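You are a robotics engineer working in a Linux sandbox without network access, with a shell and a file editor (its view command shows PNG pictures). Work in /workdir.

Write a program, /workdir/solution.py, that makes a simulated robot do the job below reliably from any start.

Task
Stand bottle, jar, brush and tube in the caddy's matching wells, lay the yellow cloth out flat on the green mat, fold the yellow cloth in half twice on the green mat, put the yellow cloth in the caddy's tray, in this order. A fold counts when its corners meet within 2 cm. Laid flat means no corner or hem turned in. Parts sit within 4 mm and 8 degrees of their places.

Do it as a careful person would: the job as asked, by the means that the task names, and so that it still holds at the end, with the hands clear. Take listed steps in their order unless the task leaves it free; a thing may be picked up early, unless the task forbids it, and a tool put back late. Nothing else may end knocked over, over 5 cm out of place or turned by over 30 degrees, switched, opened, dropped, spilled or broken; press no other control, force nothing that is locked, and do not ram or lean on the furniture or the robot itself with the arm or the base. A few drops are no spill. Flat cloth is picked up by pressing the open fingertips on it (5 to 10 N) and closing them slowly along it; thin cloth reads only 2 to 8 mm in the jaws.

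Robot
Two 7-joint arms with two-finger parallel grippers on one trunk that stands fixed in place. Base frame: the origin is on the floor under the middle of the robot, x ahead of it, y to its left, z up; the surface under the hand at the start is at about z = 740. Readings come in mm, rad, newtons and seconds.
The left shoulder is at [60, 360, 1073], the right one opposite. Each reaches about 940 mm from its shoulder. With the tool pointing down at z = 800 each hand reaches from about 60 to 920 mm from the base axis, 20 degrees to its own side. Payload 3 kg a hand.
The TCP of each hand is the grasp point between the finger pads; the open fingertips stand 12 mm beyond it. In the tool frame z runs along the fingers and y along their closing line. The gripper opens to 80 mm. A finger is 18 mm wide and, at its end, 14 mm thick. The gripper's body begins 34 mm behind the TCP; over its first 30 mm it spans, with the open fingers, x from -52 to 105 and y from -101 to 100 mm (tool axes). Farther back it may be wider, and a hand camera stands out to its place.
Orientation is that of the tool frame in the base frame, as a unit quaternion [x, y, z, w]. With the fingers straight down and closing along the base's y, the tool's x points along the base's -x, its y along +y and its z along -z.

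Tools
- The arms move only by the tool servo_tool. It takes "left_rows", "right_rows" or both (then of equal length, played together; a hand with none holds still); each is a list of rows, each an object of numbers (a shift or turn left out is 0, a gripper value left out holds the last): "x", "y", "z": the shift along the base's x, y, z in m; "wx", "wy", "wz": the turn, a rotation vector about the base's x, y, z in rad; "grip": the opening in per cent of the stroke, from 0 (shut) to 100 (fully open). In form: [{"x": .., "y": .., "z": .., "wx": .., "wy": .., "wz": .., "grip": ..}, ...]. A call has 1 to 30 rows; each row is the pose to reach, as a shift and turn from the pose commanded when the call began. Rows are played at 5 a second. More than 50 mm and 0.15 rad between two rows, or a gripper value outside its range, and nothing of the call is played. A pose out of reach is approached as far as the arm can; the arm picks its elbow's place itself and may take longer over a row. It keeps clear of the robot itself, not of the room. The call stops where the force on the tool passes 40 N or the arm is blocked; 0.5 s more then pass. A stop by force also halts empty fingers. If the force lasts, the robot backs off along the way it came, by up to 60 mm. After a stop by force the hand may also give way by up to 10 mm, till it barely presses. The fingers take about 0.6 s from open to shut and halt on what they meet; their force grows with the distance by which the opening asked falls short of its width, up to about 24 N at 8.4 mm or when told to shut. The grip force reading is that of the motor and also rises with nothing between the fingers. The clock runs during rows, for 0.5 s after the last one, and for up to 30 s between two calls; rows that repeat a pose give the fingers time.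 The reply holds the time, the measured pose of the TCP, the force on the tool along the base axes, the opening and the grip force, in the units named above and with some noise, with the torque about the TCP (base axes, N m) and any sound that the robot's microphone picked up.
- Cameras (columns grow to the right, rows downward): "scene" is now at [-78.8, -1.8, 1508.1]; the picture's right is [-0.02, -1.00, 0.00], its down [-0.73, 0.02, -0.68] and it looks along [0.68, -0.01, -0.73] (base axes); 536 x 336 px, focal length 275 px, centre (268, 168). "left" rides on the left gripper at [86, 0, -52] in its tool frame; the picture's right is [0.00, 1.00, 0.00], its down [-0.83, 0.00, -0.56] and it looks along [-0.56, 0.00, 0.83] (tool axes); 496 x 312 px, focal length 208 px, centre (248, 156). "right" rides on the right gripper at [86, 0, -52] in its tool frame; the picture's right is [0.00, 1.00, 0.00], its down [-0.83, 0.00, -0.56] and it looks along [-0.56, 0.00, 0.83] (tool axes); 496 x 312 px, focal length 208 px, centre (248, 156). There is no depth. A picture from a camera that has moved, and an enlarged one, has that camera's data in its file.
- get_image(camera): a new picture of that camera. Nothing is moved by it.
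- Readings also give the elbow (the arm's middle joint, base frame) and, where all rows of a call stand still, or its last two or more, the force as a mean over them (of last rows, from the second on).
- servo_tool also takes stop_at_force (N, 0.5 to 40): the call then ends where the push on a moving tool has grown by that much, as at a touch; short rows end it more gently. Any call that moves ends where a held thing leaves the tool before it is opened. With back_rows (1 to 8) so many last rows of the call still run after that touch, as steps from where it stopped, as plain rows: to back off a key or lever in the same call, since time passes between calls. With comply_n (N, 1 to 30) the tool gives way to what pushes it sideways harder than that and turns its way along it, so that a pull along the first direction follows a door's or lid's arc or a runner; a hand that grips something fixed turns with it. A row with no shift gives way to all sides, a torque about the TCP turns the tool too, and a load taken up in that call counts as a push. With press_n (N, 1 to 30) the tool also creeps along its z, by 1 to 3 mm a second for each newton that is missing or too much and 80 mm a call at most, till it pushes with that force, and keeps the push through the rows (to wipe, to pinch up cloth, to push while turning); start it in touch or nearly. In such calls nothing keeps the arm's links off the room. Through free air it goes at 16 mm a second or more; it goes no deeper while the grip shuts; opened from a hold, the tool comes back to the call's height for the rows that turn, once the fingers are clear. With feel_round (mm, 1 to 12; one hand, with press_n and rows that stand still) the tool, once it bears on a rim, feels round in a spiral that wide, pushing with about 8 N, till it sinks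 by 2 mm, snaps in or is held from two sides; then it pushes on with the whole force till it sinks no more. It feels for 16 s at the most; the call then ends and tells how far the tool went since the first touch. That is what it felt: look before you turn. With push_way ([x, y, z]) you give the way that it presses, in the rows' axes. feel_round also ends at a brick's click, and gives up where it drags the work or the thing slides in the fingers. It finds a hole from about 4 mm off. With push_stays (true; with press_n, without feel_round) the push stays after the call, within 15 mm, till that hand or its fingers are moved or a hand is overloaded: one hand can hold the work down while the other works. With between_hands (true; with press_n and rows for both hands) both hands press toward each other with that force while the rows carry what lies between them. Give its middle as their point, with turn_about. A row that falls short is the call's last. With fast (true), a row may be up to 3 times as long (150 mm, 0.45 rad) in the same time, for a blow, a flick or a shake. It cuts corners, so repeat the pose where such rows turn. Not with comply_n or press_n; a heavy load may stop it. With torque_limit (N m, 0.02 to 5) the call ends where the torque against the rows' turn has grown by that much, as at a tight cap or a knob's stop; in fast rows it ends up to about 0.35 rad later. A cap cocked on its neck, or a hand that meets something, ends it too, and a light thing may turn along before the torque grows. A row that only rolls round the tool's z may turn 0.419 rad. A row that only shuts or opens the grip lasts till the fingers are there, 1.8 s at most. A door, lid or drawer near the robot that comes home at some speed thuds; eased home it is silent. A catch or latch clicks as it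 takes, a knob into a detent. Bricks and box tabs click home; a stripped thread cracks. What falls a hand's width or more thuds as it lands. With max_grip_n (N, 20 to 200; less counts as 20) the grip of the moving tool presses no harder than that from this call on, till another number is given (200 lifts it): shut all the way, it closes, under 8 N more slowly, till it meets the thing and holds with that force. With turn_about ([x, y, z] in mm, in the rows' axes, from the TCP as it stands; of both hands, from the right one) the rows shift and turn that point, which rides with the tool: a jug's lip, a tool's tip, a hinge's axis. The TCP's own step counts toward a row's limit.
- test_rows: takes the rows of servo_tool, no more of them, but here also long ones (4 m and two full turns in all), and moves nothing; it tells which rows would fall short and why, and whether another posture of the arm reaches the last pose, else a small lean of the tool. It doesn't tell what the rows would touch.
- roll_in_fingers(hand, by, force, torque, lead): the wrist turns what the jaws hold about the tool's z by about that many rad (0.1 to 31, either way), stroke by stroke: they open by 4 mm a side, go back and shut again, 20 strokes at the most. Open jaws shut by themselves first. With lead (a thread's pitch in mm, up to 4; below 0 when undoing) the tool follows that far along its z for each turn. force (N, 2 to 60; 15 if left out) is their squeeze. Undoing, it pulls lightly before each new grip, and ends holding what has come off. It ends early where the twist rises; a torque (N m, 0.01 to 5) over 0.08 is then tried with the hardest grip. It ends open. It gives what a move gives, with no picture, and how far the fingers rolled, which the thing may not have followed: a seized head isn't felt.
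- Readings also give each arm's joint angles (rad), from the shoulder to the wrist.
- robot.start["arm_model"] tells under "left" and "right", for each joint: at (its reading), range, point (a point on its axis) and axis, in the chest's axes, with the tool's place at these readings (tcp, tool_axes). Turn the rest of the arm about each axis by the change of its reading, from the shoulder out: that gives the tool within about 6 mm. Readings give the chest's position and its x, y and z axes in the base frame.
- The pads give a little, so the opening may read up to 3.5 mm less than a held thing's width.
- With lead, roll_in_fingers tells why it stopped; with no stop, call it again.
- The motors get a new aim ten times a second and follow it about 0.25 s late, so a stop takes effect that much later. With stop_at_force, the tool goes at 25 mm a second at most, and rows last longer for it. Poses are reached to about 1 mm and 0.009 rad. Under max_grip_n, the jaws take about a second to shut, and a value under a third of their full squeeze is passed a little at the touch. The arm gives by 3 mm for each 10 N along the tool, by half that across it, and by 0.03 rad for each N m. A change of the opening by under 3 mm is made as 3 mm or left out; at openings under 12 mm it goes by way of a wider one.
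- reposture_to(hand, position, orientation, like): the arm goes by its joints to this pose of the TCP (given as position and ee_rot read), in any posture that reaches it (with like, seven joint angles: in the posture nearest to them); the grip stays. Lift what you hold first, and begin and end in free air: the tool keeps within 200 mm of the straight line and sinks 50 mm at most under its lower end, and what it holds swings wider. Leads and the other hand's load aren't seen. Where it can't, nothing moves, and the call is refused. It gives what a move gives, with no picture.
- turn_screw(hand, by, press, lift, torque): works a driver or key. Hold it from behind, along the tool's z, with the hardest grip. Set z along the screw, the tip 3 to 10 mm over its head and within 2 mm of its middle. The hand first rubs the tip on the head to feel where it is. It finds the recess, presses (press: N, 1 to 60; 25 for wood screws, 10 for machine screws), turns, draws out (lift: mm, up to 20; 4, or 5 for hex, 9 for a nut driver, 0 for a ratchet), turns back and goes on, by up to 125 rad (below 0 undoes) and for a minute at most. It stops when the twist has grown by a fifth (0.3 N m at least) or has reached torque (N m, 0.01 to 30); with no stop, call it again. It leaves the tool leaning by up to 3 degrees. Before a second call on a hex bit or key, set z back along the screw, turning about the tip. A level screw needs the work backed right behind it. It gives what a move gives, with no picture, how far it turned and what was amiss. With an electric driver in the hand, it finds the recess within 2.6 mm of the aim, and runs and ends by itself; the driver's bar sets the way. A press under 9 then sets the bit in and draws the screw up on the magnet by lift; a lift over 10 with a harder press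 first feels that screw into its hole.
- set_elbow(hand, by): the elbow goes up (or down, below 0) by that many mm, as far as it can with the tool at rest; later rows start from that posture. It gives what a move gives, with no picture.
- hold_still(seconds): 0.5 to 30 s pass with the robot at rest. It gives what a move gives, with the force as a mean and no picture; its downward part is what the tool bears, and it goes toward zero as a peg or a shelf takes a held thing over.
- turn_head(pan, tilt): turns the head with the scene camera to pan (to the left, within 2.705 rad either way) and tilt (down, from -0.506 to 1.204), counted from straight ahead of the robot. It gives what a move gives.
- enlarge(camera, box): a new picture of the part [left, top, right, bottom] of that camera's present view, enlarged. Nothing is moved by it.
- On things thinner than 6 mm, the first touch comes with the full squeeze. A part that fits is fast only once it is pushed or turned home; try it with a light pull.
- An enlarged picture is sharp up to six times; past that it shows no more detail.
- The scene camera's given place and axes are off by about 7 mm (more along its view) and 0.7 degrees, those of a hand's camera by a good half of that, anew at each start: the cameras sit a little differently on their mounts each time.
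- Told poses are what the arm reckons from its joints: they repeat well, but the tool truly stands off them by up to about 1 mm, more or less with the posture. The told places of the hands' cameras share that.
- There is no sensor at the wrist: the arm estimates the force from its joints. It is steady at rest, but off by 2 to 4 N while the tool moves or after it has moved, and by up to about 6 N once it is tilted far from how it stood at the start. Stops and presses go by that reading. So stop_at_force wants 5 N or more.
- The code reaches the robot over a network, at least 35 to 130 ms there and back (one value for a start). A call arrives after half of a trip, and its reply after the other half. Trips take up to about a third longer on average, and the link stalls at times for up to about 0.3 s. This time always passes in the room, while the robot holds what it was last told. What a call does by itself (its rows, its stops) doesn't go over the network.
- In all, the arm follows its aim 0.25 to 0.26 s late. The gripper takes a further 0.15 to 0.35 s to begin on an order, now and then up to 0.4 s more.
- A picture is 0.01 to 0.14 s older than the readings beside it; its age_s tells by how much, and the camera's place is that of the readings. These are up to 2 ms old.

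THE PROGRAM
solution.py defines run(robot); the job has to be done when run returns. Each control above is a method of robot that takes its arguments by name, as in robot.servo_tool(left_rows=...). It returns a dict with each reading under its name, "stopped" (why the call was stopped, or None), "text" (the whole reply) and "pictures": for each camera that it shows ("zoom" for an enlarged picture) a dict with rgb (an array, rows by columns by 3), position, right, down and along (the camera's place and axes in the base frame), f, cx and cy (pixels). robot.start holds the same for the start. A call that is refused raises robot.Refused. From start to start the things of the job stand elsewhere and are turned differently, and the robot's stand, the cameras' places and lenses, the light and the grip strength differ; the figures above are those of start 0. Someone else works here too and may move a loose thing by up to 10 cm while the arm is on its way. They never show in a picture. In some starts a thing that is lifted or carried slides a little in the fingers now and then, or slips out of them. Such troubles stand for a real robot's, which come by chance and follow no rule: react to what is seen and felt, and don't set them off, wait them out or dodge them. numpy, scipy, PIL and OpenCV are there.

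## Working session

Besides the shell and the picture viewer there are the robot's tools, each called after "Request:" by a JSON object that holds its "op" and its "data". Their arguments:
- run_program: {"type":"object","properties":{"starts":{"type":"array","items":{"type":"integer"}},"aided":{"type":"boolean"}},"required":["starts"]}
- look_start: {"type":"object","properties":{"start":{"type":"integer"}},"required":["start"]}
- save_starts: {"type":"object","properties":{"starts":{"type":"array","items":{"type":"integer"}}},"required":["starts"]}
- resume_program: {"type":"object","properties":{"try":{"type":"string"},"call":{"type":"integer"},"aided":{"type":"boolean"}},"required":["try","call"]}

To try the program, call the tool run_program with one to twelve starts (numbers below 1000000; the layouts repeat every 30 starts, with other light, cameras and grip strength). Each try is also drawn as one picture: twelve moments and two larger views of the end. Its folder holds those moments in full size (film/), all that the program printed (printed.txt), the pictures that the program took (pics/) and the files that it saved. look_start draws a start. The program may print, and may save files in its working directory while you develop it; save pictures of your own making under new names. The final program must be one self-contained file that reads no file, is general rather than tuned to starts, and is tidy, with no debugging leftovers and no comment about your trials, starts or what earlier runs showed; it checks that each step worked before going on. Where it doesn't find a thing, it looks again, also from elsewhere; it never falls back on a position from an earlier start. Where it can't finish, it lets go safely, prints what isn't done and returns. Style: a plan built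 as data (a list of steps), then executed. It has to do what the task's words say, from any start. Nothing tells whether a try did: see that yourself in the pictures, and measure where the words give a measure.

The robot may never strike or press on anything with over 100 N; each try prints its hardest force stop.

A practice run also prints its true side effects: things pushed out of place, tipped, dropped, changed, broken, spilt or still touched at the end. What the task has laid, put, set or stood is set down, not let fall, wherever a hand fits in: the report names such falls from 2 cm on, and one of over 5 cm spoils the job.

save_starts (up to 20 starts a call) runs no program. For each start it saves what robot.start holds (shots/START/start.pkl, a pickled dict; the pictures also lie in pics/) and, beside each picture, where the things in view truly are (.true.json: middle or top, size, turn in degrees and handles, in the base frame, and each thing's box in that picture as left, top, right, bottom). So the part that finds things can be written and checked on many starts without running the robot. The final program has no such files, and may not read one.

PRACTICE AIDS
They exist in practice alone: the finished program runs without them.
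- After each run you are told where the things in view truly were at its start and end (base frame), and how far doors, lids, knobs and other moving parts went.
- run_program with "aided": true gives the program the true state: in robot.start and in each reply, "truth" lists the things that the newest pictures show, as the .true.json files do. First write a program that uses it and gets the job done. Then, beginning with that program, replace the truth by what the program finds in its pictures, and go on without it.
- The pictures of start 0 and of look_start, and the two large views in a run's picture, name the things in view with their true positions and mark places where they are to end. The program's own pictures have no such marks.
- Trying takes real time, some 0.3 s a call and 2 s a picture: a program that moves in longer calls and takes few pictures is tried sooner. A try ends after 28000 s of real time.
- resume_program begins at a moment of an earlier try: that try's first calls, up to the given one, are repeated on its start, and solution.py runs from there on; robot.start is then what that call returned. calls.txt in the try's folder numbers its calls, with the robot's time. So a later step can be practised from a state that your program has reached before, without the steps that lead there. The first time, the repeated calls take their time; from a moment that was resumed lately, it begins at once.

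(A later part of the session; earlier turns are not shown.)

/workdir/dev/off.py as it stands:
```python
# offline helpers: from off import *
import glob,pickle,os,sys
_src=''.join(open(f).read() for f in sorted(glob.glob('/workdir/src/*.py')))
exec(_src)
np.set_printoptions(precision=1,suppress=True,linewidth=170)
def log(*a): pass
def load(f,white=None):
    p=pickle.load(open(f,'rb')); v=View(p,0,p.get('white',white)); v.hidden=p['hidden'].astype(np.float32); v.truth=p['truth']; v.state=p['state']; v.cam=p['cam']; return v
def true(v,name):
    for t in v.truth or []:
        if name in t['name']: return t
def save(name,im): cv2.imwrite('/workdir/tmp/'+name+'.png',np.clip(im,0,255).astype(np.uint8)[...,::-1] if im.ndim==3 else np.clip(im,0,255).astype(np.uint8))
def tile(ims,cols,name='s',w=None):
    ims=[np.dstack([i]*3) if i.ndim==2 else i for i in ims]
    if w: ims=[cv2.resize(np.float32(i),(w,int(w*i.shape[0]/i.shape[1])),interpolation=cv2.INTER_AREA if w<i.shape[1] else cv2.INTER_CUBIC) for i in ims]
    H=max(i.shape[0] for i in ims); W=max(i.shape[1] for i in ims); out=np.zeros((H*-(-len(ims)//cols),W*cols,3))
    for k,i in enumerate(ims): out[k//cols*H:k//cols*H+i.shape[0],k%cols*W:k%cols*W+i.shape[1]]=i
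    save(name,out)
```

```bash
cd /workdir; cat src/60_fold.py src/90_run.py; cat dev/x_cloth.py dev/build.sh
```

```text
# ---------------------------------------------------------------- spreading, folding and putting away the cloth

# Ways of the hands across the mat, as (v, height).
FLICK = [(-70, 300), (5, 300), (80, 300), (60, 290), (20, 170), (-30, 125), (-70, 90), (-105, 55)]
UP_OVER_THE_EDGE = [(-225, 100), (-150, 55), (-45, 22)]
MOST_FLICKS = 5
BACK_INSET, BACK_OPENING = 40.0, 48.0


class Folding(Holding):
    """All edges are laid towards the mat's near side, with the left hand at the caddy's end."""

    def __init__(self, bench):
        super().__init__(bench)
        self.cloth = None
        self.flicks = 0

    def lane(self, u):
        return Frame(self.bench.mat.at(u, 0), self.bench.mat.angle)

    def survey(self):
        mat = self.bench.mat
        self.bench.park(LEFT) if self.arms.span() > 320 else self.bench.park(*HANDS)
        self.bench.travel({RIGHT: pose(mat.at(-130, -150, 330), mat.angle + np.pi / 2)})
        self.arms.unwind(RIGHT)
        cloth = Silhouette(self.cameras.look(RIGHT), mat.origin, 600)
        margins = cloth.outline + 30 * (cloth.outline - cloth.middle) / np.linalg.norm(cloth.outline - cloth.middle, axis=1)[:, None]
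        self.cloth = Silhouette(self.cameras.look(RIGHT, margins), cloth.middle, 300)
        true_cloth(mat, "survey"); shape(self)  #D
        return self.cloth

    def edge(self, outward):
        """The tips at both ends of the edge that faces that way, each for its hand."""
        return {hand: self.cloth.tip(outward + SIDEWAYS[hand] * across(outward)) for hand in HANDS}

    def is_whole(self, tips):
        """Whether the tips are the clean corners of a straight edge of full length."""
        edge = edge_between(tips)
        try:
            corners = np.array([self.cloth.corner(-edge.v, SIDEWAYS[hand] * edge.u) for hand in HANDS])
        except Setback:
            return False
        line = np.linspace(*corners, 15)[2:-2]
        is_straight = self.cloth.covers(line + 24 * edge.v).all() and not self.cloth.covers(line - 26 * edge.v).any()
        log(" whole", apart(*corners), self.cloth.gaps(corners), is_straight)  #D
        return is_straight and -48 < apart(*corners) - SIDE < 25 and self.cloth.gaps(corners).max() < 11

    def take_hem(self):
        """Pinches up the hem at some way from a corner, if it can where the cloth lies single."""
        choices = self.cloth.hem_pinches() + self.cloth.inner_pinches()
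        pinches = list(islice(filter(None, (self.fitted(RIGHT, pinch) for pinch in choices)), 5))
        for number, pinch in enumerate(pinches):
            for deeper in (0, 18):
                pinch = replace(pinch, point=pinch.point - deeper * pinch.outward)
                self.bench.travel({RIGHT: reaching(RIGHT, pinch.pose(80))}, {RIGHT: pinch.opening})
                if not self.pinch({RIGHT: pinch}):
                    if self.arms.width(RIGHT) < SINGLE_PLEAT or number >= min(3, len(pinches) - 1):
                        return
                    self.release(RIGHT)
                    break
        raise Setback("the cloth could not be pinched up")

    def trail_lowest_corner(self):
        """Lets the cloth hang from the right hand and draws its lowest corner out on the mat."""
        start, top = self.arms.position(RIGHT), self.bench.mat.at(-270, 70, 420)
        self.held[RIGHT].lean = 0.0
        self.carry({RIGHT: [level(start, TABLE + 300), level(start, TABLE + 420)]})
        self.held[RIGHT].yaw = np.pi / 2
        self.carry({RIGHT: [top]})
        self.arms.rest(1.0)
        self.cameras.look("scene"); true_cloth(self.bench.mat, "hang")  #D
        self.carry({RIGHT: [top - way * LEFTWARD - drop * UP for way, drop in ((0, 60), (50, 110), (170, 205), (335, 290))]})
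        return top - 100 * LEFTWARD

    def trail_next_corner(self):
        """Draws the cloth away from the robot between both hands, so that a corner next to the left one trails."""
        lane = Frame(self.bench.mat.at(-276, -136) + 170 * LEFTWARD, heading(-LEFTWARD))
        self.held[LEFT].yaw, self.held[LEFT].lean = -np.pi / 2, 0.0
        self.carry({hand: [self.arms.position(hand) + rise * UP, lane.at(u, 40, 300)]
                    for hand, rise, u in ((LEFT, 150, 0), (RIGHT, 60, 250))})
        span = self.stretch(420) - 10
        self.cameras.look("scene"); true_cloth(self.bench.mat, "curtain")  #D
        self.carry({hand: [lane.at(u, v, height) for v, height in ((0, 260), (30, 200), (160, 140))]
                    for hand, u in ((LEFT, 0), (RIGHT, span))})
        self.held[LEFT].lean = 0.45
        self.carry({LEFT: [lane.at(0, 262, 48)], RIGHT: [lane.at(span, 262, 25)]})
        self.release(RIGHT)
        return lane.at(170, 90)

    def find_an_edge(self):
        """Ends with two neighbouring corners of the crumpled cloth in the hands."""
        self.take_hem()
        self.take_tip(LEFT, self.trail_lowest_corner(), LEFTWARD)
        self.take_tip(RIGHT, self.trail_next_corner(), -AHEAD)

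    def hang(self, frame):
        """Lets the cloth hang taut between the hands, and gives their distance."""
        self.swing_round(frame)
        return self.stretch(280) - 6

    def trail_side(self):
        """Draws the held edge towards the caddy, so that the side at the right hand trails along the near side."""
        mat = self.bench.mat

        def station(u, turn, span):
            return Frame(mat.at(u, -138) - span / 2 * towards(mat.angle - turn), mat.angle - turn)

        span = self.hang(station(80, 0.7, 230))
        self.arms.rest(1.0)
        self.cameras.look("scene"); true_cloth(self.bench.mat, "preside")  #D
        self.lead([(station(u, turn, span), height)
                   for u, turn, height in ((55, 0.75, 240), (-60, 1.1, 130), (-165, 1.5, 45), (-208, 1.62, 20))], span, 25)
        self.unpinch()
        self.flicks = 0

    def throw_flat(self, tips):
        """Takes an edge, swings the opposite one out and lets the cloth settle."""
        lane = self.lane(-125)
        self.flicks += 1
        self.take_edge(tips)
        span = self.hang(Frame(lane.at(0, -50), lane.angle))
        self.flick(abreast(lane, span, FLICK))
        self.carry(abreast(lane, span, [(-122, 20)]), step=20)
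        self.unpinch()

    def lay_out(self):
        """Does what brings the cloth nearer to lying flat, from how it lies."""
        near, side = self.edge(-self.bench.mat.v), self.edge(-self.bench.mat.u)
        is_open = self.cloth.area > 0.4 * SIDE ** 2 and self.flicks < MOST_FLICKS
        if is_open and 0 < self.flicks < 3 and self.is_whole(side):
            log("ACT side")  #D
            return self.throw_flat(side)
        if is_open and self.flicks < 2 and self.is_whole(near):
            log("ACT near")  #D
            return self.throw_flat(near)
        self.flicks += 1
        if is_open and self.cloth.area > 0.8 * SIDE ** 2:
            log("ACT turn")  #D
            self.take_edge(near)
        else:
            log("ACT spread")  #D
            self.find_an_edge()
        return self.trail_side()

    def corners(self, cloth):
        """The corners, from the near one at the caddy's end on, counterclockwise."""
        corners = cloth.quadrilateral()
        return np.roll(corners, -np.argmin(corners @ (self.bench.mat.u + self.bench.mat.v)), 0)

    def crease(self, grasp, quarter_turns):
        """The frame of a line that halves the cloth, and the pinches on its ends."""
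        corners = np.roll(self.corners(self.cloth), quarter_turns, 0)
        ends = {LEFT: (corners[0] + corners[3]) / 2, RIGHT: (corners[1] + corners[2]) / 2}
        return edge_between(ends), {hand: grasp.pinch(hand, edge_between(ends), ends[hand]) for hand in HANDS}

    def fold(self, grasp, quarter_turns):
        """Lifts the crease, so that the halves hang back to back, and draws them up over the table's edge together."""
        lane = self.lane(-155)
        crease, pinches = self.crease(grasp, quarter_turns)

        def aim(hand, pinch, attempt):
            cloth = self.look(hand, pinch.point, 200)
            corners = [cloth.corner(sign * crease.v, SIDEWAYS[hand] * crease.u) for sign in (-1, 1)]
            return replace(grasp.pinch(hand, crease, np.mean(corners, 0)), opening=grasp.opening + 4 * attempt)

        self.flicks = MOST_FLICKS
        self.take(pinches, 160, aim)
        span = self.arms.span()
        self.carry({hand: [level(self.arms.position(hand), TABLE + 175)] for hand in HANDS}, step=20)
        self.cameras.look("scene"); true_cloth(self.bench.mat, "lifted")  #D
        self.lead(arc(self.held_edge(), Frame(lane.at(0, UP_OVER_THE_EDGE[0][0]), lane.angle), 175), span, 25, grasp)
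        self.cameras.look("scene"); true_cloth(self.bench.mat, "preedge")  #D
        self.carry(abreast(lane, span, UP_OVER_THE_EDGE), step=20)
        self.cameras.look("scene"); true_cloth(self.bench.mat, "drawn")  #D
        self.wipe_off(lane.v)

    def take_back(self):
        """Pinches up the packet just behind its last crease."""
        def behind_crease(cloth, attempt=0):
            _, _, right, left = self.corners(cloth)
            crease = Frame((left + right) / 2, heading(right - left))
            return Pinch(crease.at(0, -BACK_INSET - 2 * attempt), crease.v, BACK_OPENING + 4 * attempt, crease.angle)

        def aim(hand, pinch, attempt):
            self.arms.shift([hand], -45 * towards(pinch.yaw))
            return behind_crease(self.look(hand, pinch.point, 200), attempt)

        self.take({RIGHT: behind_crease(self.cloth)}, 170, aim)

    def put_away(self):
        """Takes the packet by its back, turns it on the mat and draws it over the rim into the tray."""
        self.bench.survey_caddy()
        self.bench.park(LEFT)
        self.take_back()
        tray, held, start = self.bench.caddy, self.held[RIGHT], self.arms.position(RIGHT)
        turn = arc(Frame(start - 45 * held.outward, held.yaw), Frame(tray.at(240, -8), tray.angle + np.pi / 2), 28)
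        self.arms.move({RIGHT: [reaching(RIGHT, pose(frame.at(0, 45, height), frame.angle)) for frame, height in turn]},
                       step=15, gently=True)
        self.cameras.look("scene"); true_cloth(self.bench.mat, "turned")  #D
        held.yaw, held.lean, held.outward = turn[-1][0].angle, 0.0, -tray.u
        self.carry({RIGHT: [tray.at(u, -8, height) for u, height in ((185, 34), (150, 62), (30, 62), (-28, 34))]}, step=15)
        self.cameras.look("scene"); true_cloth(self.bench.mat, "drawn")  #D
        self.unpinch()

    def expect(self, length, width, slack):
        """Looks whether the cloth lies on the mat as a rectangle of that size, and gives its corners."""
        corners = self.survey().quadrilateral()
        sides = np.sort(np.linalg.norm(corners - np.roll(corners, 1, 0), axis=1))
        if np.abs(sides - [width, width, length, length]).max() > slack:
            raise Setback(f"the sides of the cloth measure {', '.join(f'{side:.0f}' for side in sides)} mm")
        if self.cloth.strays(corners) > slack - 2:
            raise Setback("a hem of the cloth is out of line")
        if (np.abs(self.bench.mat.local(corners)) > self.bench.mat_half + 5).any():
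            raise Setback("the cloth does not lie wholly on the mat")
        return corners

    def check_flat(self):
        corners = self.expect(SIDE, SIDE, 20)
        tips = np.array([self.cloth.tip(corner - self.cloth.middle) for corner in corners])
        gaps = self.cloth.gaps(corners)
        log(" sharp", self.cloth.sharpness(tips) * 100)  #D
        if ((gaps > 16) | ((gaps > 9) & (self.cloth.sharpness(tips) < 0.66))).any():
            raise Setback("a corner of the cloth is turned in")
        self.fitted_together(self.crease(LONG_CREASE, 0)[1])

    def check_half(self):
        self.expect(SIDE, SIDE / 2, 24)
        self.fitted_together(self.crease(SHORT_CREASE, 1)[1])

    def check_quarter(self):
        self.expect(SIDE / 2, SIDE / 2, 28)

    def check_put_away(self):
        tray = self.bench.caddy
        self.bench.park(*HANDS)
        self.bench.travel({LEFT: pose(tray.at(0, -70, 240), tray.angle + np.pi / 2)})
        self.cloth = Silhouette(self.cameras.look(LEFT), tray.origin, 300, height=FLOOR + 4)
        true_cloth(tray, "intray"); shape(self)  #D
        if np.abs(tray.local(self.cloth.outline)).max() > TRAY_HALF:
            raise Setback("the cloth does not lie within the tray")


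# ---------------------------------------------------------------- the plan

TIME_LIMIT = 3000.0


@dataclass
class Step:
    """Both act and check raise a Setback where something is amiss."""
    name: str
    act: Callable
    check: Callable
    tries: int
    builds_on_last: bool = False


def make_plan(bench, stowing, folding):
    return [
        Step("find the mat, the caddy and the items", bench.look_round, bench.survey_caddy, 4),
        *[Step(f"stand the {item.name} in its well", partial(stowing.stand, item), partial(stowing.check, item),
               tries=12, builds_on_last=item is not ITEMS[0]) for item in ITEMS],
        Step("find the cloth", bench.survey_mat, folding.survey, 3),
        Step("lay the cloth out flat on the mat", folding.lay_out, folding.check_flat, 40),
        Step("fold the cloth in half", partial(folding.fold, LONG_CREASE, 0), folding.check_half, 10, builds_on_last=True),
        Step("fold the cloth in half again", partial(folding.fold, SHORT_CREASE, 1), folding.check_quarter, 8, builds_on_last=True),
        Step("put the cloth in the tray", folding.put_away, folding.check_put_away, 6, builds_on_last=True),
        Step("leave all items in their wells", stowing.restore, partial(stowing.check, ITEMS[-1]), 6),
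    ]


def succeeds(robot, name, *actions):
    try:
        for action in actions:
            action()
    except (Setback, robot.Refused) as trouble:
        setback(name, trouble)  #D
        return False
    return True


def execute(robot, plan, arms, recover):
    """Works through the plan. After a setback it goes back to the last step whose result is still there."""
    index = 0
    while index < len(plan) and plan[index].tries > 0 and arms.readings["time"] < TIME_LIMIT:
        step = plan[index]
        step.tries -= 1
        if succeeds(robot, step.name, step.act):
            if succeeds(robot, step.name, step.check):
                done(step.name, arms)  #D
                index += 1
                continue
        else:
            succeeds(robot, "let go", recover)
            if not step.builds_on_last and succeeds(robot, step.name, step.check):
                index += 1
                continue
        while plan[index].builds_on_last and not succeeds(robot, plan[index - 1].name, plan[index - 1].check):
            index -= 1
    return plan[index:]


def run(robot):
    robot = prepare(robot)  #D
    bench = Bench(robot)
    stowing, folding = Stowing(bench), Folding(bench)
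    plan = make_plan(bench, stowing, folding)
    plan = trimmed(plan, bench, folding)  #D
    left_over = execute(robot, plan, bench.arms, folding.let_go)
    succeeds(robot, "let go", folding.let_go)
    print("Not done: " + "; ".join(step.name for step in left_over) if left_over else "All is done.")
TIME_LIMIT=800
def VARIANT(s):
    return {'SHORT_CREASE':replace(SHORT_CREASE,opening=[60.,50.,70.][s%3])}
#!/bin/bash
# dev/build.sh [extra.py]: dev build (with logging);  dev/build.sh final : clean build
cd /workdir
if [ "$1" = final ]; then cat src/*.py | grep -v '#D$' > solution.py
else cat src/*.py dev/dbg.py dev/ids.py "$@" > solution.py; fi
python -m py_compile solution.py
```

```bash
cd /workdir; cat src/20_see.py
```

```text
# ---------------------------------------------------------------- the things and how they look

# A tone gives the three figures of View.tones in the shade and in the light, and their spread.
GREEN = (-1.1, -0.55, -0.18), (-0.8, -0.55, -0.18), (0.75, 0.17, 0.15)
SLATE = (-0.55, -0.06, 0.08), (-0.35, -0.06, 0.08), (0.2, 0.04, 0.04)
BLUE = (-1.4, -0.3, 0.36), (-0.6, -0.44, 0.52), (0.45, 0.09, 0.09)
MILKY = (-0.9, -0.015, 0.0), (0.15, -0.01, 0.03), (0.25, 0.03, 0.03)
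AMBER = (-1.6, 0.22, -0.18), (-0.85, 0.39, -0.7), (0.35, 0.06, 0.09)
CHARCOAL = (-1.9, 0.0, 0.05), (-1.0, -0.03, 0.07), (0.25, 0.045, 0.045)
RED = (-1.5, 0.85, 0.04), (-0.7, 1.0, -0.05), (0.4, 0.22, 0.1)
BRISTLE = (-2.0, 0.16, -0.17), (-1.0, 0.17, -0.18), (0.3, 0.06, 0.07)
PALE_BLUE = (-1.0, -0.28, 0.17), (0.05, -0.22, 0.15), (0.3, 0.06, 0.04)
WHITE = (-0.5, -0.03, 0.04), (0.25, -0.01, 0.03), (0.2, 0.03, 0.03)

FLOOR, RIM = 4.0, 22.0
TRAY_HALF = 108.5
CADDY_MIDDLE, CADDY_HALF = (0.0, 35.0), (110.0, 145.0)
LEAST_SCORE, GOOD_SCORE = 0.045, 0.17
ROUND = np.linspace(0, 2 * np.pi, 48, endpoint=False)


@dataclass(frozen=True)
class Item:
    """A round thing. Heights count from its foot; its well is given in the tray's frame."""
    name: str
    parts: tuple        # (lower height, upper height, radius, tone), the most telling part first
    grip_height: float
    side_grips: tuple   # the heights at which it can be gripped while it lies
    sway: float         # let go with this tilt, it settles upright
    well: tuple
    well_radius: float
    well_score: float   # what its top scores at least when it stands in its well

    @property
    def height(self):
        return max(part[1] for part in self.parts)

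    @property
    def radius(self):
        return max(part[2] for part in self.parts)

    @property
    def top(self):
        """The item with its highest part alone."""
        return replace(self, parts=(max(self.parts, key=lambda part: part[1]),))


BOTTLE = Item("bottle", ((73, 88, 10.3, BLUE), (0, 64, 18.0, MILKY)),
              62, (54, 42, 28), 0.14, (-83.0, 145.0), 21.6, 0.36)
JAR = Item("jar", ((0, 33, 21.5, AMBER), (33, 43, 22.0, CHARCOAL)),
           40, (32, 24, 16), 0.42, (-19.2, 145.0), 25.7, 0.45)
BRUSH = Item("brush", ((0, 43, 13.8, RED), (52, 78, 12.0, BRISTLE)),
             44, (35, 24, 14), 0.14, (41.6, 145.0), 17.7, 0.42)
TUBE = Item("tube", ((0, 23, 10.7, PALE_BLUE), (23, 57, 10.7, PALE_BLUE), (57, 69, 11.0, WHITE)),
            66, (57, 46, 32, 18), 0.05, (90.6, 145.0), 14.3, 0.28)
ITEMS = (BOTTLE, JAR, BRUSH, TUBE)


def circle(centre, radius):
    return np.asarray(centre, float) + radius * np.stack([np.cos(ROUND), np.sin(ROUND), 0 * ROUND], -1)[:, :len(centre)]


@dataclass
class Body:
    """An item where it stands or lies, and how well the pictures bear that out."""
    item: Item
    foot: np.ndarray
    axis: np.ndarray
    score: float = 1.0

    def at(self, height):
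        return self.foot + height * self.axis

    @property
    def middle(self):
        return self.at(self.item.height / 2)

    @property
    def tilt(self):
        return float(np.arccos(np.clip(self.axis[2], -1, 1)))

    @property
    def stands(self):
        """Whether it stands upright on the table or the caddy's floor."""
        return self.tilt < 0.01 and self.foot[2] < TABLE + (FLOOR + RIM) / 2

    @cached_property
    def outline(self):
        turn = Rotation.from_rotvec(self.tilt * np.cross(UP, towards(heading(self.axis))))
        return self.foot + turn.apply(np.vstack([circle(height * UP, radius)[::3]
                                                 for *ends, radius, _ in self.item.parts for height in ends]))

    @property
    def bottom(self):
        return self.outline[:, 2].min() - TABLE

    def distance(self, points):
        along = (points - self.foot) @ self.axis
        aside = np.linalg.norm(np.cross(points - self.foot, self.axis), axis=-1)
        return min(np.max([aside - radius, -along, along - min(high + 9, self.item.height)], 0).min()
                   for _, high, radius, _ in self.item.parts)

    def carried(self, start, end):
        """Where it gets to in a hand that goes from one pose to the other."""
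        turn = rotation(end) * rotation(start).inv()
        return Body(self.item, end[:3] + turn.apply(self.foot - start[:3]), turn.apply(self.axis))


def best_cell(score):
    """The column and row of the highest score, and that score."""
    row, column = np.unravel_index(np.argmax(score), score.shape)
    return (column, row), float(score[row, column])


def find_mat(view):
    """The frame of the mat, with u along its length to the robot's right, and its half length and width."""
    grid = Grid(Frame(np.array([700.0, 0.0]), 0.0), 800, 2.0)
    green = ndimage.binary_opening(view.sample(view.likeness(GREEN), grid.points(0)) > 0.1, np.ones((3, 3)))
    patch = largest_patch(ndimage.binary_closing(green, np.ones((5, 5))))
    if patch.sum() * grid.cell ** 2 < 1e5:
        raise Setback("the green mat is not in sight")
    middle, size, degrees = cv2.minAreaRect(np.argwhere(patch)[:, ::-1].astype(np.float32))
    angle = np.radians(degrees) + (np.pi / 2 if size[1] > size[0] else 0)
    return Frame(grid.place(middle), angle % np.pi - np.pi), np.sort(size)[::-1] * grid.cell / 2


def spot_caddy(view, near):
    """Roughly where the caddy's grey floor shows."""
    grid = Grid(Frame(near, 0.0), 750, 5.0)
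    cell, _ = best_cell(cv2.blur(view.sample(view.likeness(SLATE), grid.points(FLOOR)), (35, 35)))
    return grid.place(cell)


def rim_lines(view, grid):
    """Thin light lines at the height of the caddy's rims."""
    points = grid.points(RIM)
    light = view.sample(np.ascontiguousarray(view.tones[..., 0]), points)
    lines = cv2.GaussianBlur(light, (0, 0), 0.6 / grid.cell) - cv2.GaussianBlur(light, (0, 0), 2.5 / grid.cell)
    return np.tanh(lines / 0.12) * ndimage.binary_erosion(view.shows(points), iterations=int(3 / grid.cell))


def caddy_rims():
    side = np.linspace(-TRAY_HALF, TRAY_HALF, 48)
    edges = [np.c_[side, np.full(48, sign * TRAY_HALF)] for sign in (-1, 1)]
    return np.vstack(edges + [edge[:, ::-1] for edge in edges] + [circle(i.well, i.well_radius) for i in ITEMS])


def turned(points, angle):
    return points @ np.array([[np.cos(angle), np.sin(angle)], [-np.sin(angle), np.cos(angle)]])


def line_strength(lines, grid, points):
    cells = (points - grid.steps[0]) / grid.cell
    return ndimage.map_coordinates(lines, [cells[:, 1], cells[:, 0]], order=1).mean()


def climb(score, start, steps):
    simplex = np.vstack([start, start + np.diag(steps)])
    result = optimize.minimize(lambda x: -score(x), start, method="Nelder-Mead",
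                               options={"initial_simplex": simplex, "xatol": 0.002, "fatol": 1e-4})
    return result.x, -result.fun


def find_caddy(view, near):
    """The frame of the caddy's tray, with v towards the wells."""
    grid, rims = Grid(Frame(near, 0.0), 400, 1.0), caddy_rims()
    lines = rim_lines(view, grid)
    broad = cv2.resize(cv2.GaussianBlur(np.maximum(lines, 0), (0, 0), 1.5), (267, 267), interpolation=cv2.INTER_AREA)
    broad -= cv2.GaussianBlur(broad, (0, 0), 3)
    guesses = []
    for angle in np.radians(np.arange(0, 360, 1.5)):
        kernel = np.zeros((141, 141), np.float32)
        cells = np.round(turned(rims, angle) / 3 + 70).astype(int)
        np.add.at(kernel, (cells[:, 1], cells[:, 0]), 1.0)
        cell, score = best_cell(cv2.filter2D(broad, -1, kernel, borderType=cv2.BORDER_CONSTANT))
        guesses.append((score, 3.0 * cell[0] - 399, 3.0 * cell[1] - 399, angle))
    fits = [climb(lambda x: line_strength(lines, grid, turned(rims, x[2]) + x[:2]), np.array(guess[1:]), [1.5, 1.5, 0.01])
            for guess in sorted(guesses)[-6:]]
    (u, v, angle), strength = max(fits, key=lambda fit: fit[1])
    log("caddy", u, v, angle, strength)  #D
    if strength < 0.17:
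        raise Setback("the caddy is not in sight")
    return Frame(grid.frame.at(u, v), wrapped(angle))


def find_well(view, item, caddy, bodies):
    """The middle of the item's well, from the rims around it that the bodies leave in sight."""
    for body in bodies:
        view.hide(body.outline)
    grid = Grid(Frame(caddy.at(*item.well), caddy.angle), 130, 0.5)
    lines = rim_lines(view, grid)
    rims = caddy_rims() - item.well
    rims = rims[np.linalg.norm(rims, axis=1) < 105]
    shown = view.shows(grid.frame.at(*rims.T[:, None], RIM)).mean()
    start = max((np.array([u, v, 0.0]) for u in range(-8, 9) for v in range(-8, 9)),
                key=lambda x: line_strength(lines, grid, rims + x[:2]))
    fit, strength = climb(lambda x: line_strength(lines, grid, turned(rims, x[2]) + x[:2]), start, [0.5, 0.5, 0.01])
    log("well", item.name, fit, strength, shown)  #D
    if strength < 0.42 * shown:
        raise Setback(f"the well of the {item.name} is not where it was")
    return grid.frame.at(*fit[:2], FLOOR)


class Finder:
    """Finds an item in pictures by its tones and edges. A guess is the item's middle followed by its axis."""

    def __init__(self, item, views):
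        self.item, self.views = item, views
        self.fits = [[np.minimum(1.5 * view.likeness(tone), 1) * (1 - view.hidden) for *_, tone in item.parts]
                     for view in views]
        self.faces, edges = [], []
        ring = circle(np.zeros(3), 1.0)
        for low, high, radius, _ in item.parts:
            face = [(radius * way + h * UP, way) for way in ring[[-8, -4, 0, 4, 8]] for h in np.linspace(low + 2, high - 2, 5)]
            edges += [(radius * way + h * UP, way, 0 * UP) for way in ring[12::24] for h in np.arange(low + 2, high, 6)]
            for end, outward in ((0, -UP), (item.height, UP)):
                if end in (low, high):
                    face += [(share * radius * way + end * UP, outward * 2 * radius / (high - low))
                             for way in ring[::6] for share in (0.45, 0.85)]
                    edges += [(radius * way + end * UP, way, outward) for way in ring[::3]]
            self.faces.append(np.swapaxes(face, 0, 1))
        self.edges = np.swapaxes(edges, 0, 1)

    def anywhere(self, near, half):
        """The item as it stands or lies about that place."""
        rng = np.random.default_rng(0)
        low, high, *_ = self.item.parts[0]
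        peaks, axes = self._peaks(near, half), unit(rng.normal(size=(6000, 3)))
        middles = (rng.choice(peaks, len(axes), p=[0.6, 0.25, 0.15]) + axes * (self.item.height - low - high) / 2
                   + rng.normal(size=axes.shape) * self.item.radius / 2.5)
        free = self._improve(np.c_[middles, axes], [5, 5, 5, 0.25, 0.25, 0.25])
        guesses = [self._upright_guesses(near, 160), self._upright_guesses(peaks[0], 30), np.r_[free.middle, UP]]
        upright = self._improve(np.vstack(guesses), [4, 4, 4, 0, 0, 0])
        log(" found", self.item.name, free.middle, round(np.degrees(free.tilt)), round(np.degrees(heading(free.axis))), free.score, "up", upright.foot, upright.score / free.score, true(self.item.name))  #D
        return upright if upright.score > 0.88 * free.score else free

    def standing(self, foot):
        """The item, to a millimetre, by its edges alone, if it stands within a centimetre of that foot."""
        grid = Grid(Frame(foot, 0.0), 10, 0.4)
        middles = grid.points(foot[2] - TABLE + self.item.height / 2).reshape(-1, 3)
        contrast = self._shares(np.c_[middles, np.tile(UP, (len(middles), 1))])[-1]
        cell, _ = best_cell(ndimage.gaussian_filter(contrast.reshape(len(grid.steps), -1), 1.5))
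        body = Body(self.item, grid.place(cell, foot[2] - TABLE), UP)
        log(" stands", self.item.name, body.middle, self._scores(np.r_[body.middle, UP][None])[0], true(self.item.name))  #D
        return replace(body, score=self._scores(np.r_[body.middle, UP][None])[0])

    def fills(self, well):
        """Whether the item shows upright in that well."""
        log(" fills", self.item.name, self._scores(self._upright_guesses(well, 5, 1.0)).max(), true(self.item.name))  #D
        return self._scores(self._upright_guesses(well, 5, 1.0)).max() > self.item.well_score

    def _upright_guesses(self, near, half, cell=5.0):
        middles = Grid(Frame(near, 0.0), half, cell).points(FLOOR + self.item.height / 2).reshape(-1, 3)
        return np.c_[middles, np.tile(UP, (len(middles), 1))]

    def _peaks(self, near, half):
        """The three places in the room where all pictures show most of the first part's tone."""
        grid, heights = Grid(Frame(near, 0.0), half, 4.0), np.arange(8, 112, 6)
        room = np.array([cv2.GaussianBlur(sum(view.sample(fits[0], grid.points(height))
                                              for view, fits in zip(self.views, self.fits)), (0, 0), self.item.parts[0][2] / 8)
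                         for height in heights])
        peaks = np.argwhere(room == ndimage.maximum_filter(room, 9))
        peaks = peaks[np.argsort(-room[tuple(peaks.T)])[:3]]
        return grid.place(peaks[:, :0:-1], heights[peaks[:, 0]])

    def _improve(self, guesses, spread):
        """Varies the best guesses less and less; gives the body of the very best one."""
        rng = np.random.default_rng(0)
        for share in 0.75 ** np.arange(10):
            best = guesses[np.argsort(-self._scores(guesses))[:24]]
            guesses = np.vstack([best, np.repeat(best, 20, 0) + share * rng.normal(0, spread, (20 * len(best), 6))])
            guesses[:, 3:] = unit(guesses[:, 3:])
        scores = self._scores(guesses)
        middle, axis = guesses[np.argmax(scores)].reshape(2, 3)
        return Body(self.item, middle - self.item.height / 2 * axis, axis, scores.max())

    def _scores(self, guesses):
        middles, axes = guesses[:, :3], guesses[:, 3:]
        telling, *others, edges = self._shares(guesses)
        bottoms = (middles[:, 2] - TABLE - np.abs(axes[:, 2]) * self.item.height / 2
                   - np.hypot(axes[:, 0], axes[:, 1]) * self.item.radius)
        resting = np.exp(-np.abs(bottoms - np.clip(bottoms, -6, RIM + 4)) / 20)
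        return (telling + 0.2) ** 0.7 * np.prod(np.add(others, 0.2), 0) ** 0.5 * edges ** 1.5 * resting

    def _shares(self, guesses):
        sums = sum(self._evidence(view, fits, guesses[:, :3], guesses[:, 3:]) for view, fits in zip(self.views, self.fits))
        return sums[:, 0] / (sums[:, 1] + 1e-6)

    def _evidence(self, view, fits, middles, axes):
        """For each part's tone and for the edges: what speaks for each guess in one picture, and how much could."""
        feet, eye = (middles - self.item.height / 2 * axes)[:, None], unit(view.position - middles)
        side = unit(np.cross(axes, eye))
        frames = np.stack([np.cross(side, axes), side, axes], 1)
        facing = (frames @ eye[..., None])[..., 0]
        evidence = []
        for (points, normals), fit in zip(self.faces, fits):
            weights, points = np.maximum(facing @ normals.T, 0), feet + points @ frames
            evidence.append((weights * view.sample(fit, points), weights * (0.3 + 0.7 * view.shows(points))))
        points, sideways, endways = self.edges
        weights, points = (facing @ sideways.T) * (facing @ endways.T) <= 0, feet + points @ frames
        step = max(1.0, 1.3 * np.linalg.norm(view.position - middles[0]) / view.focal) * unit(sideways + endways) @ frames
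        change = (view.sample(view.tones, points + step) - view.sample(view.tones, points - step)) * [1, 2, 2]
        contrast, shown = np.minimum(np.linalg.norm(change, axis=-1), 1) ** 0.5, view.shows(points)
        evidence.append((weights * shown * contrast, weights * (0.3 + 0.7 * shown)))
        return np.array([np.sum(pair, -1) for pair in evidence])
```

```bash
cd /workdir; cat dev/dbg.py; cat dev/sum.py; cat dev/vc.py; cat dev/ed.py; ls; ls runs 2>/dev/null | tail -20
```

```text
import pickle, os, sys
LOG=open('log.txt','w'); SHOTS=[]; DBG={'truth':None,'n':0}
def log(*a): print(*[np.round(x,1).tolist() if isinstance(x,np.ndarray) else round(float(x),2) if isinstance(x,(float,np.floating)) else x for x in a],file=LOG,flush=True)
CALLS=open('trace.txt','w')
def trace(arms,rows,options):
    R=arms.readings
    print(R['time'],len(next(iter(rows.values()))),options or '',*[f"{h[0]} {R[h+'_position']} F{R[h+'_wrist_force']} w{R[h+'_gripper_width']} g{R[h+'_grip_force']}" for h in rows],R['stopped'] or '',file=CALLS,flush=True)
    if R['stopped']: log('STOP',R['time'],R['stopped'][:90])
    elif 'short' in R['text']: log('TEXT',R['time'],[l for l in R['text'].splitlines() if 'short' in l][0][:250])
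def keep(arms,camera,view):
    DBG['n']+=1; os.makedirs('views',exist_ok=True)
    pickle.dump(dict(rgb=view.rgb.astype(np.uint8),hidden=view.hidden>0,position=view.position,right=view.axes[0],down=view.axes[1],along=view.axes[2],f=view.focal,cx=view.centre[0],cy=view.centre[1],white=view.white,cam=camera,truth=DBG['truth'],
        state={k:v for k,v in arms.readings.items() if k not in('pictures','text','arm_model')}),open('views/%03d.pkl'%DBG['n'],'wb'))
class Spy:
    def __init__(s,r): s._r=r; s.start=r.start; s.Refused=r.Refused; DBG['truth']=r.start.get('truth')
    def __getattr__(s,k):
        f=getattr(s._r,k)
        def g(**a):
            rep=f(**a)
            if k in('get_image','enlarge'): DBG['truth']=rep.get('truth')
            return rep
        return g
def true(name):
    t=_true(name)
    return t if t is None or 'cloth' in name or 'tray' in name else {k:t[k] for k in('centre','tilt','yaw')}
def _true(name):
    for t in DBG['truth'] or []:
        if name in t['name']: return t
def true_cloth(mat,tag=''):
    t=true('yellow cloth')
    if t: c=np.array(t['own_corners']); log('  TRUE',tag,'#%d'%DBG['n'],np.c_[mat.local(c),c[:,2]-740].round().astype(int).tolist(),t['lies_open'],t['top_z']-740); return c
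def save(name,im): cv2.imwrite(name+'.png',np.clip(im,0,255).astype(np.uint8)[...,::-1] if im.ndim==3 else np.clip(im,0,255).astype(np.uint8))
import traceback
def meet(tc):
    d=np.linalg.norm(tc[:,None]-tc[None],axis=2); return np.sort([d[i,j] for i in range(4) for j in range(i)]).round()
def shape(f):
    m=f.bench.mat; t=true('yellow cloth'); tc=np.array(t['own_corners']) if t else None
    try: c=f.cloth.quadrilateral()
    except Setback: log(' shape none',round(f.cloth.area/100)); return
    c=np.roll(c,-np.argmin(c@(m.u+m.v)),0)
    off=np.linalg.norm(c[:,None,:2]-tc[None,:,:2],axis=2).min(1) if t else np.zeros(0)
    log(' shape',m.local(c).round(),'sides',np.linalg.norm(c-np.roll(c,-1,0),axis=1).round(),'stray',round(f.cloth.strays(c)),'gaps',f.cloth.gaps(c).round(),'trueoff',off.round(),'meet',meet(tc) if t else [],'area',round(f.cloth.area/100))
def setback(name,e):
    log('SETBACK',DBG['bench'].arms.readings['time'],name[:22],':',str(e)[:70],[fr.name for fr in traceback.extract_tb(sys.exc_info()[2])][1:4])
def done(name,arms): log('DONE',arms.readings['time'],name)
def prepare(robot):
    DBG['sid']=start_id(robot); globals().update(VARIANT(DBG['sid'])); log('VARIANT',DBG['sid'],VARIANT(DBG['sid'])); return Spy(robot)
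def trimmed(plan,bench,folding):
    DBG['bench']=bench
    return [s for s in plan if (ITEMS_TOO or 'well' not in s.name) and (CLOTH_TOO or 'cloth' not in s.name)]
def swing_test(f,samples):
    if not SWING or DBG.get('swung'): return
    DBG['swung']=1; f.arms.follow({h:p[:3] for h,p in samples.items()},fast=True); log('SWING t0',f.arms.readings['time'])
    for k in range(10):
        r=f.arms.robot.get_image(camera='scene'); t=true('yellow cloth')
        if t: c=np.array(t['own_corners']); c=c[np.argsort(c[:,2])[:2]]; log('SWING',r.get('time'),f.bench.mat.local(c)[:,1].round(),(c[:,2]-740).round())
    f.arms.move({h:p[0] for h,p in samples.items()},step=15,gently=True); f.arms.rest(3.0)
SWING=False; ITEMS_TOO=True; CLOTH_TOO=True
def VARIANT(s): return {}
# dev/sum.py RUN [starts]: one line per attempt
import sys,re,glob,ast
run=sys.argv[1]
dirs=[f'/workdir/runs/{run}_start{s}' for s in sys.argv[2:]] or sorted(glob.glob(f'/workdir/runs/{run}_*'),key=lambda d:int(re.findall(r'start(\d+)',d)[0]))
N=lambda t:re.sub(r'\.0\b','',t).replace(', ',',')
SHORT={'lay the cloth out flat':'flat','fold the cloth in half again':'FOLD2','fold the cloth in half':'FOLD1','put the cloth':'TRAY'}
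for d in dirs:
    print('==',d.split('_',1)[1]); o=[]
    for l in open(d+'/log.txt'):
        w=l.split()
        if l.startswith(' pinch'): o.append(w[1][0].upper()+('%.1f'%float(w[-3]) if w[-1]=='OK' else 'x')+('!' if w[-1]=='OK' and float(w[-2])<12 else ''))
        elif l.startswith(' stretch'): o.append('s%.0f'%float(w[2]))
        elif l.startswith('ACT'): o.append(w[1].upper())
        elif l.startswith('STOP') and '40 N' in l: o.append('**40N@'+w[1])
        elif 'TRUE survey' in l or 'TRUE intray' in l: o.append('o'+w[-2]+w[2])
        elif l.startswith(' shape ['):
            g=dict(re.findall(r'(sides|stray|gaps|trueoff|meet|area) (\[.*?\]|\d+)',N(l))); a=int(g['area']); m=ast.literal_eval(g['meet']) or [0]*6
            if a>700: o.append(f"st{g['stray']} g{g['gaps']} t{g['trueoff']} a{a}")
            elif m[1]<70 and m[2]>200: o.append(N(f"m{m[:2]} {g['sides']} st{g['stray']} g{g['gaps']}"))
            elif m[5]<90 and a>150: o.append(N(f"m{m} {g['sides']} st{g['stray']} g{g['gaps']}"))
        elif l.startswith('SETBACK'):
            why=l.split(' : ')[1].strip().replace("'",'')
            if re.search(r'\[check_',why) and not o: continue
            print('  ',*o,'|',round(float(w[1])),'' if re.search(r'\[check_',why) else N(why)[:100]); o=[]
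        elif l.startswith('DONE') and 'find' not in l: print('  ',*o,'| DONE',round(float(w[1])),next((v for k,v in SHORT.items() if k in l),' '.join(w[4:5]))); o=[]
    if o: print('  ',*o)
# dev/vc.py RUN cols size start:n,n ...  views cropped to the cloth, true corners marked
import sys; sys.path.insert(0,'/workdir/dev')
from off import *
run,cols,w=sys.argv[1],int(sys.argv[2]),int(sys.argv[3]); ims=[]
for a in sys.argv[4:]:
    s,ns=a.split(':')
    for n in ns.split(','):
        v=load(glob.glob(f'/workdir/runs/{run}_start{s}')[0]+'/views/%03d.pkl'%int(n)); t=true(v,'yellow cloth')
        y=largest_patch(ndimage.binary_dilation((v.tones[...,1]-v.tones[...,2]>.6)&(v.tones[...,1]<.55),iterations=2)); r,c=np.nonzero(y)
        if len(r)==0: r,c=np.array([0,300]),np.array([0,480])
        m=np.array([c.min()+c.max(),r.min()+r.max()])/2; k=w/(1.12*max(np.ptp(r),np.ptp(c))+8)
        im=np.ascontiguousarray(np.clip(cv2.warpAffine(v.rgb,np.array([[k,0,w/2-k*m[0]],[0,k,w/2-k*m[1]]],float),(w,w),flags=cv2.INTER_CUBIC),0,255).astype(np.uint8))
        if t:
            for p in v.project(np.array(t['own_corners'])): cv2.circle(im,tuple(int(x) for x in (p-.5-m)*k+w/2),3,(255,0,0),-1)
        cv2.putText(im,f"{s} #{n}",(4,16),0,.5,(255,0,255),2); ims.append(im)
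tile(ims,cols)
def sub(f,a,b,n=1):
    s=open(f).read(); assert s.count(a)>=1,(f,a); open(f,'w').write(s.replace(a,b) if n==0 else s.replace(a,b,n))
def between(f,a,b,new):
    s=open(f).read(); i=s.index(a); j=s.index(b,i) if b else len(s); open(f,'w').write(s[:i]+new+s[j:])
B,S,I,H,K,F,R=['/workdir/src/'+n for n in('10_base.py','20_see.py','30_items.py','40_shape.py','50_hold.py','60_fold.py','90_run.py')]
__pycache__
dev
pics
runs
shots
solution.py
src
start0
tmp
029_start2
029_start20
029_start4
029_start5
029_start6
029_start7
029_start9
030_start6
031_start0
031_start1
031_start13
031_start17
031_start2
031_start24
031_start3
031_start4
031_start5
031_start7
031_start8
031_start9
```

```bash
cd /workdir; sed -n 1,140p src/30_items.py
```

```text
# ---------------------------------------------------------------- the workplace

OVER_ALL = 130.0


def hand_points(p, opening):
    """Points on the gripper's body, camera and fingers in a pose."""
    bar = [(x, y) for x in np.linspace(-32, 32, 6) for y in np.linspace(-101, 101, 15)]
    stalk = [(x, y) for x in np.linspace(-52, 105, 13) for y in np.linspace(-22, 22, 4)]
    body = [(x, y, z) for x, y in bar + stalk for z in (-34, -49, -64, -85)]
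    fingers = [(x, side * (opening / 2 + y), z) for x in (-9, -3, 3, 9) for side in (-1, 1)
               for y, z in (*((y, FINGERTIP) for y in np.linspace(0, 14, 5)), (17, -10), (24, -30))]
    return p[:3] + rotation(p).apply(body), p[:3] + rotation(p).apply(fingers)


def clearance(points, bodies):
    return min((body.distance(points) for body in bodies), default=np.inf)


def arm_balls(hand, p):
    """Balls, as middles and radii, that fill the gripper, the wrist and the forearm's end in a pose."""
    wrist = p[:3] - np.outer([110, 160, 210, 260], rotation(p).apply(UP))
    forearm = wrist[2] - np.outer([88, 170], towards(bearing(hand, p))) + np.outer([0, 40], UP)
    gripper = np.vstack(hand_points(p, STROKE))
    return np.vstack([wrist, forearm, gripper]), np.r_[[58] * 4, [85] * 2, [4] * len(gripper)]


def gap_between(poses):
    (lefts, left_radii), (rights, right_radii) = (arm_balls(hand, poses[hand]) for hand in HANDS)
    return (np.linalg.norm(lefts[:, None] - rights, axis=2) - left_radii[:, None] - right_radii).min()


def parting(p, other):
    """The shift that gives a hand room from the other one, where that is close."""
    return np.clip(240 - apart(p, other), 0, 60) * unit(level(p[:3] - other[:3], 0))


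class Bench:
    """The robot at its table, with what it has last seen there."""

    def __init__(self, robot):
        self.arms = Arms(robot)
        self.cameras = Cameras(self.arms)
        self.mat = self.mat_half = self.caddy = None
        self.bodies = {}

    def park(self, *hands):
        """Takes the open hands aside; one by one where they cannot go together."""
        for group in (hands, *zip(hands), *zip(hands)):
            with suppress(Setback):
                self._withdraw([hand for hand in group if not self._is_parked(hand)])
        for hand in hands:
            if self.arms.height(hand) > 100 and (self.arms.is_twisted(hand) or not self._is_parked(hand)):
                self.arms.reposture(hand, pose(PARKING[hand], 0.0))
        if not all(map(self._is_parked, hands)):
            raise Setback("an arm cannot be taken aside")

    def _is_parked(self, hand):
        return np.linalg.norm(self.arms.position(hand) - PARKING[hand]) < 20

    def _withdraw(self, hands):
        paths = {}
        for hand in hands:
            start = self.arms.pose(hand)
            parted = shifted(start, parting(start, self.arms.position(OTHER[hand])) + max(TABLE + 70 - start[2], 0) * UP)
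            raised = shifted(parted, max(TABLE + 150 - parted[2], 0) * UP)
            paths[hand] = [reaching(hand, parted), reaching(hand, raised), pose(PARKING[hand], 0.0)]
        if paths:
            self.arms.move(paths, opening=dict.fromkeys(paths, STROKE))

    def travel(self, targets, openings=None):
        """Takes empty hands to their poses, over all that stands on the table."""
        paths = {}
        for hand, target in targets.items():
            start, end = self.arms.pose(hand), target.copy()
            if apart(start, end) > 60 or abs(start[5] - end[5]) > 0.5:
                end = shifted(end, parting(end, targets[OTHER[hand]])) if OTHER[hand] in targets else end
                start[2], end[2] = max(start[2], TABLE + OVER_ALL), max(end[2], TABLE + OVER_ALL)
            else:
                start[2] = max(start[2], min(end[2], TABLE + 60))
            paths[hand] = [start, end, target]
        self.arms.move(paths, opening=openings or dict.fromkeys(targets, STROKE), dwell=1)

    def from_rims(self, points):
        """How far each point is from the tray's walls and the row of wells, as seen from above."""
        outside = (np.abs(self.caddy.local(points) - CADDY_MIDDLE) - CADDY_HALF).max(-1)
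        return np.maximum(outside, TRAY_HALF - 3 - np.abs(self.caddy.local(points)).max(-1))

    def ground(self, points):
        """The height of the caddy's floor or of the table under each point."""
        return np.where((np.abs(self.caddy.local(points) - CADDY_MIDDLE) < CADDY_HALF).all(-1), FLOOR, 0.0)

    def others(self, item=None):
        return [body for body in self.bodies.values() if body.item is not item]

    def room(self, points, item=None):
        """How far the points keep from the caddy's rims and from the items but one."""
        over_rims = np.maximum(self.from_rims(points), points[..., 2] - TABLE - RIM)
        return min(clearance(points, self.others(item)), over_rims.min())

    def look_round(self):
        """Finds the mat and the caddy, first from the head and then from the hands."""
        self.park(*HANDS)
        for pan in (None, -0.4, 0.4, 0.0):
            if pan is not None:
                self.arms.robot.turn_head(pan=pan, tilt=0.8)
            scene = self.cameras.look("scene")
            try:
                self.mat, self.mat_half = find_mat(scene)
                break
            except Setback:
                continue
        else:
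            raise Setback("the green mat is not in sight")
        self._calibrate(RIGHT, self.mat.at(-50, -150, 360), self.mat.angle + np.pi / 2)
        self.survey_mat()
        self.park(RIGHT)
        near = spot_caddy(scene, self.mat.origin)
        self._calibrate(LEFT, level(near, TABLE + 270) - 50 * self.mat.u, self.mat.angle)
        self.caddy = find_caddy(self.cameras.look(LEFT), near)

    def _calibrate(self, hand, point, yaw):
        for turn in (0.0, 0.6, -0.6, 1.2):
            self.travel({hand: pose(point, yaw + turn)})
            try:
                return self.cameras.calibrate(hand)
            except Setback:
                continue
        raise Setback(f"the {hand} camera does not show the finger pads clearly")

    def survey_mat(self):
        self.travel({RIGHT: pose(self.mat.at(-50, -150, 360), self.mat.angle + np.pi / 2)})
        self.mat, self.mat_half = find_mat(self.cameras.look(RIGHT))
        log("mat", self.mat.origin, np.degrees(self.mat.angle), self.mat_half)  #D

    def views_of(self, place, height):
        """Pictures of a place from three sides."""
        yaws, views = bearing(LEFT, place) + np.array([1.1, -0.3, -1.7]), []
        for yaw in yaws if self.arms.yaw[LEFT] > yaws[1] else yaws[::-1]:
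            self.travel({LEFT: reaching(LEFT, pose(level(place, TABLE + height) - (0.5 * height - 60) * towards(yaw), yaw))})
```

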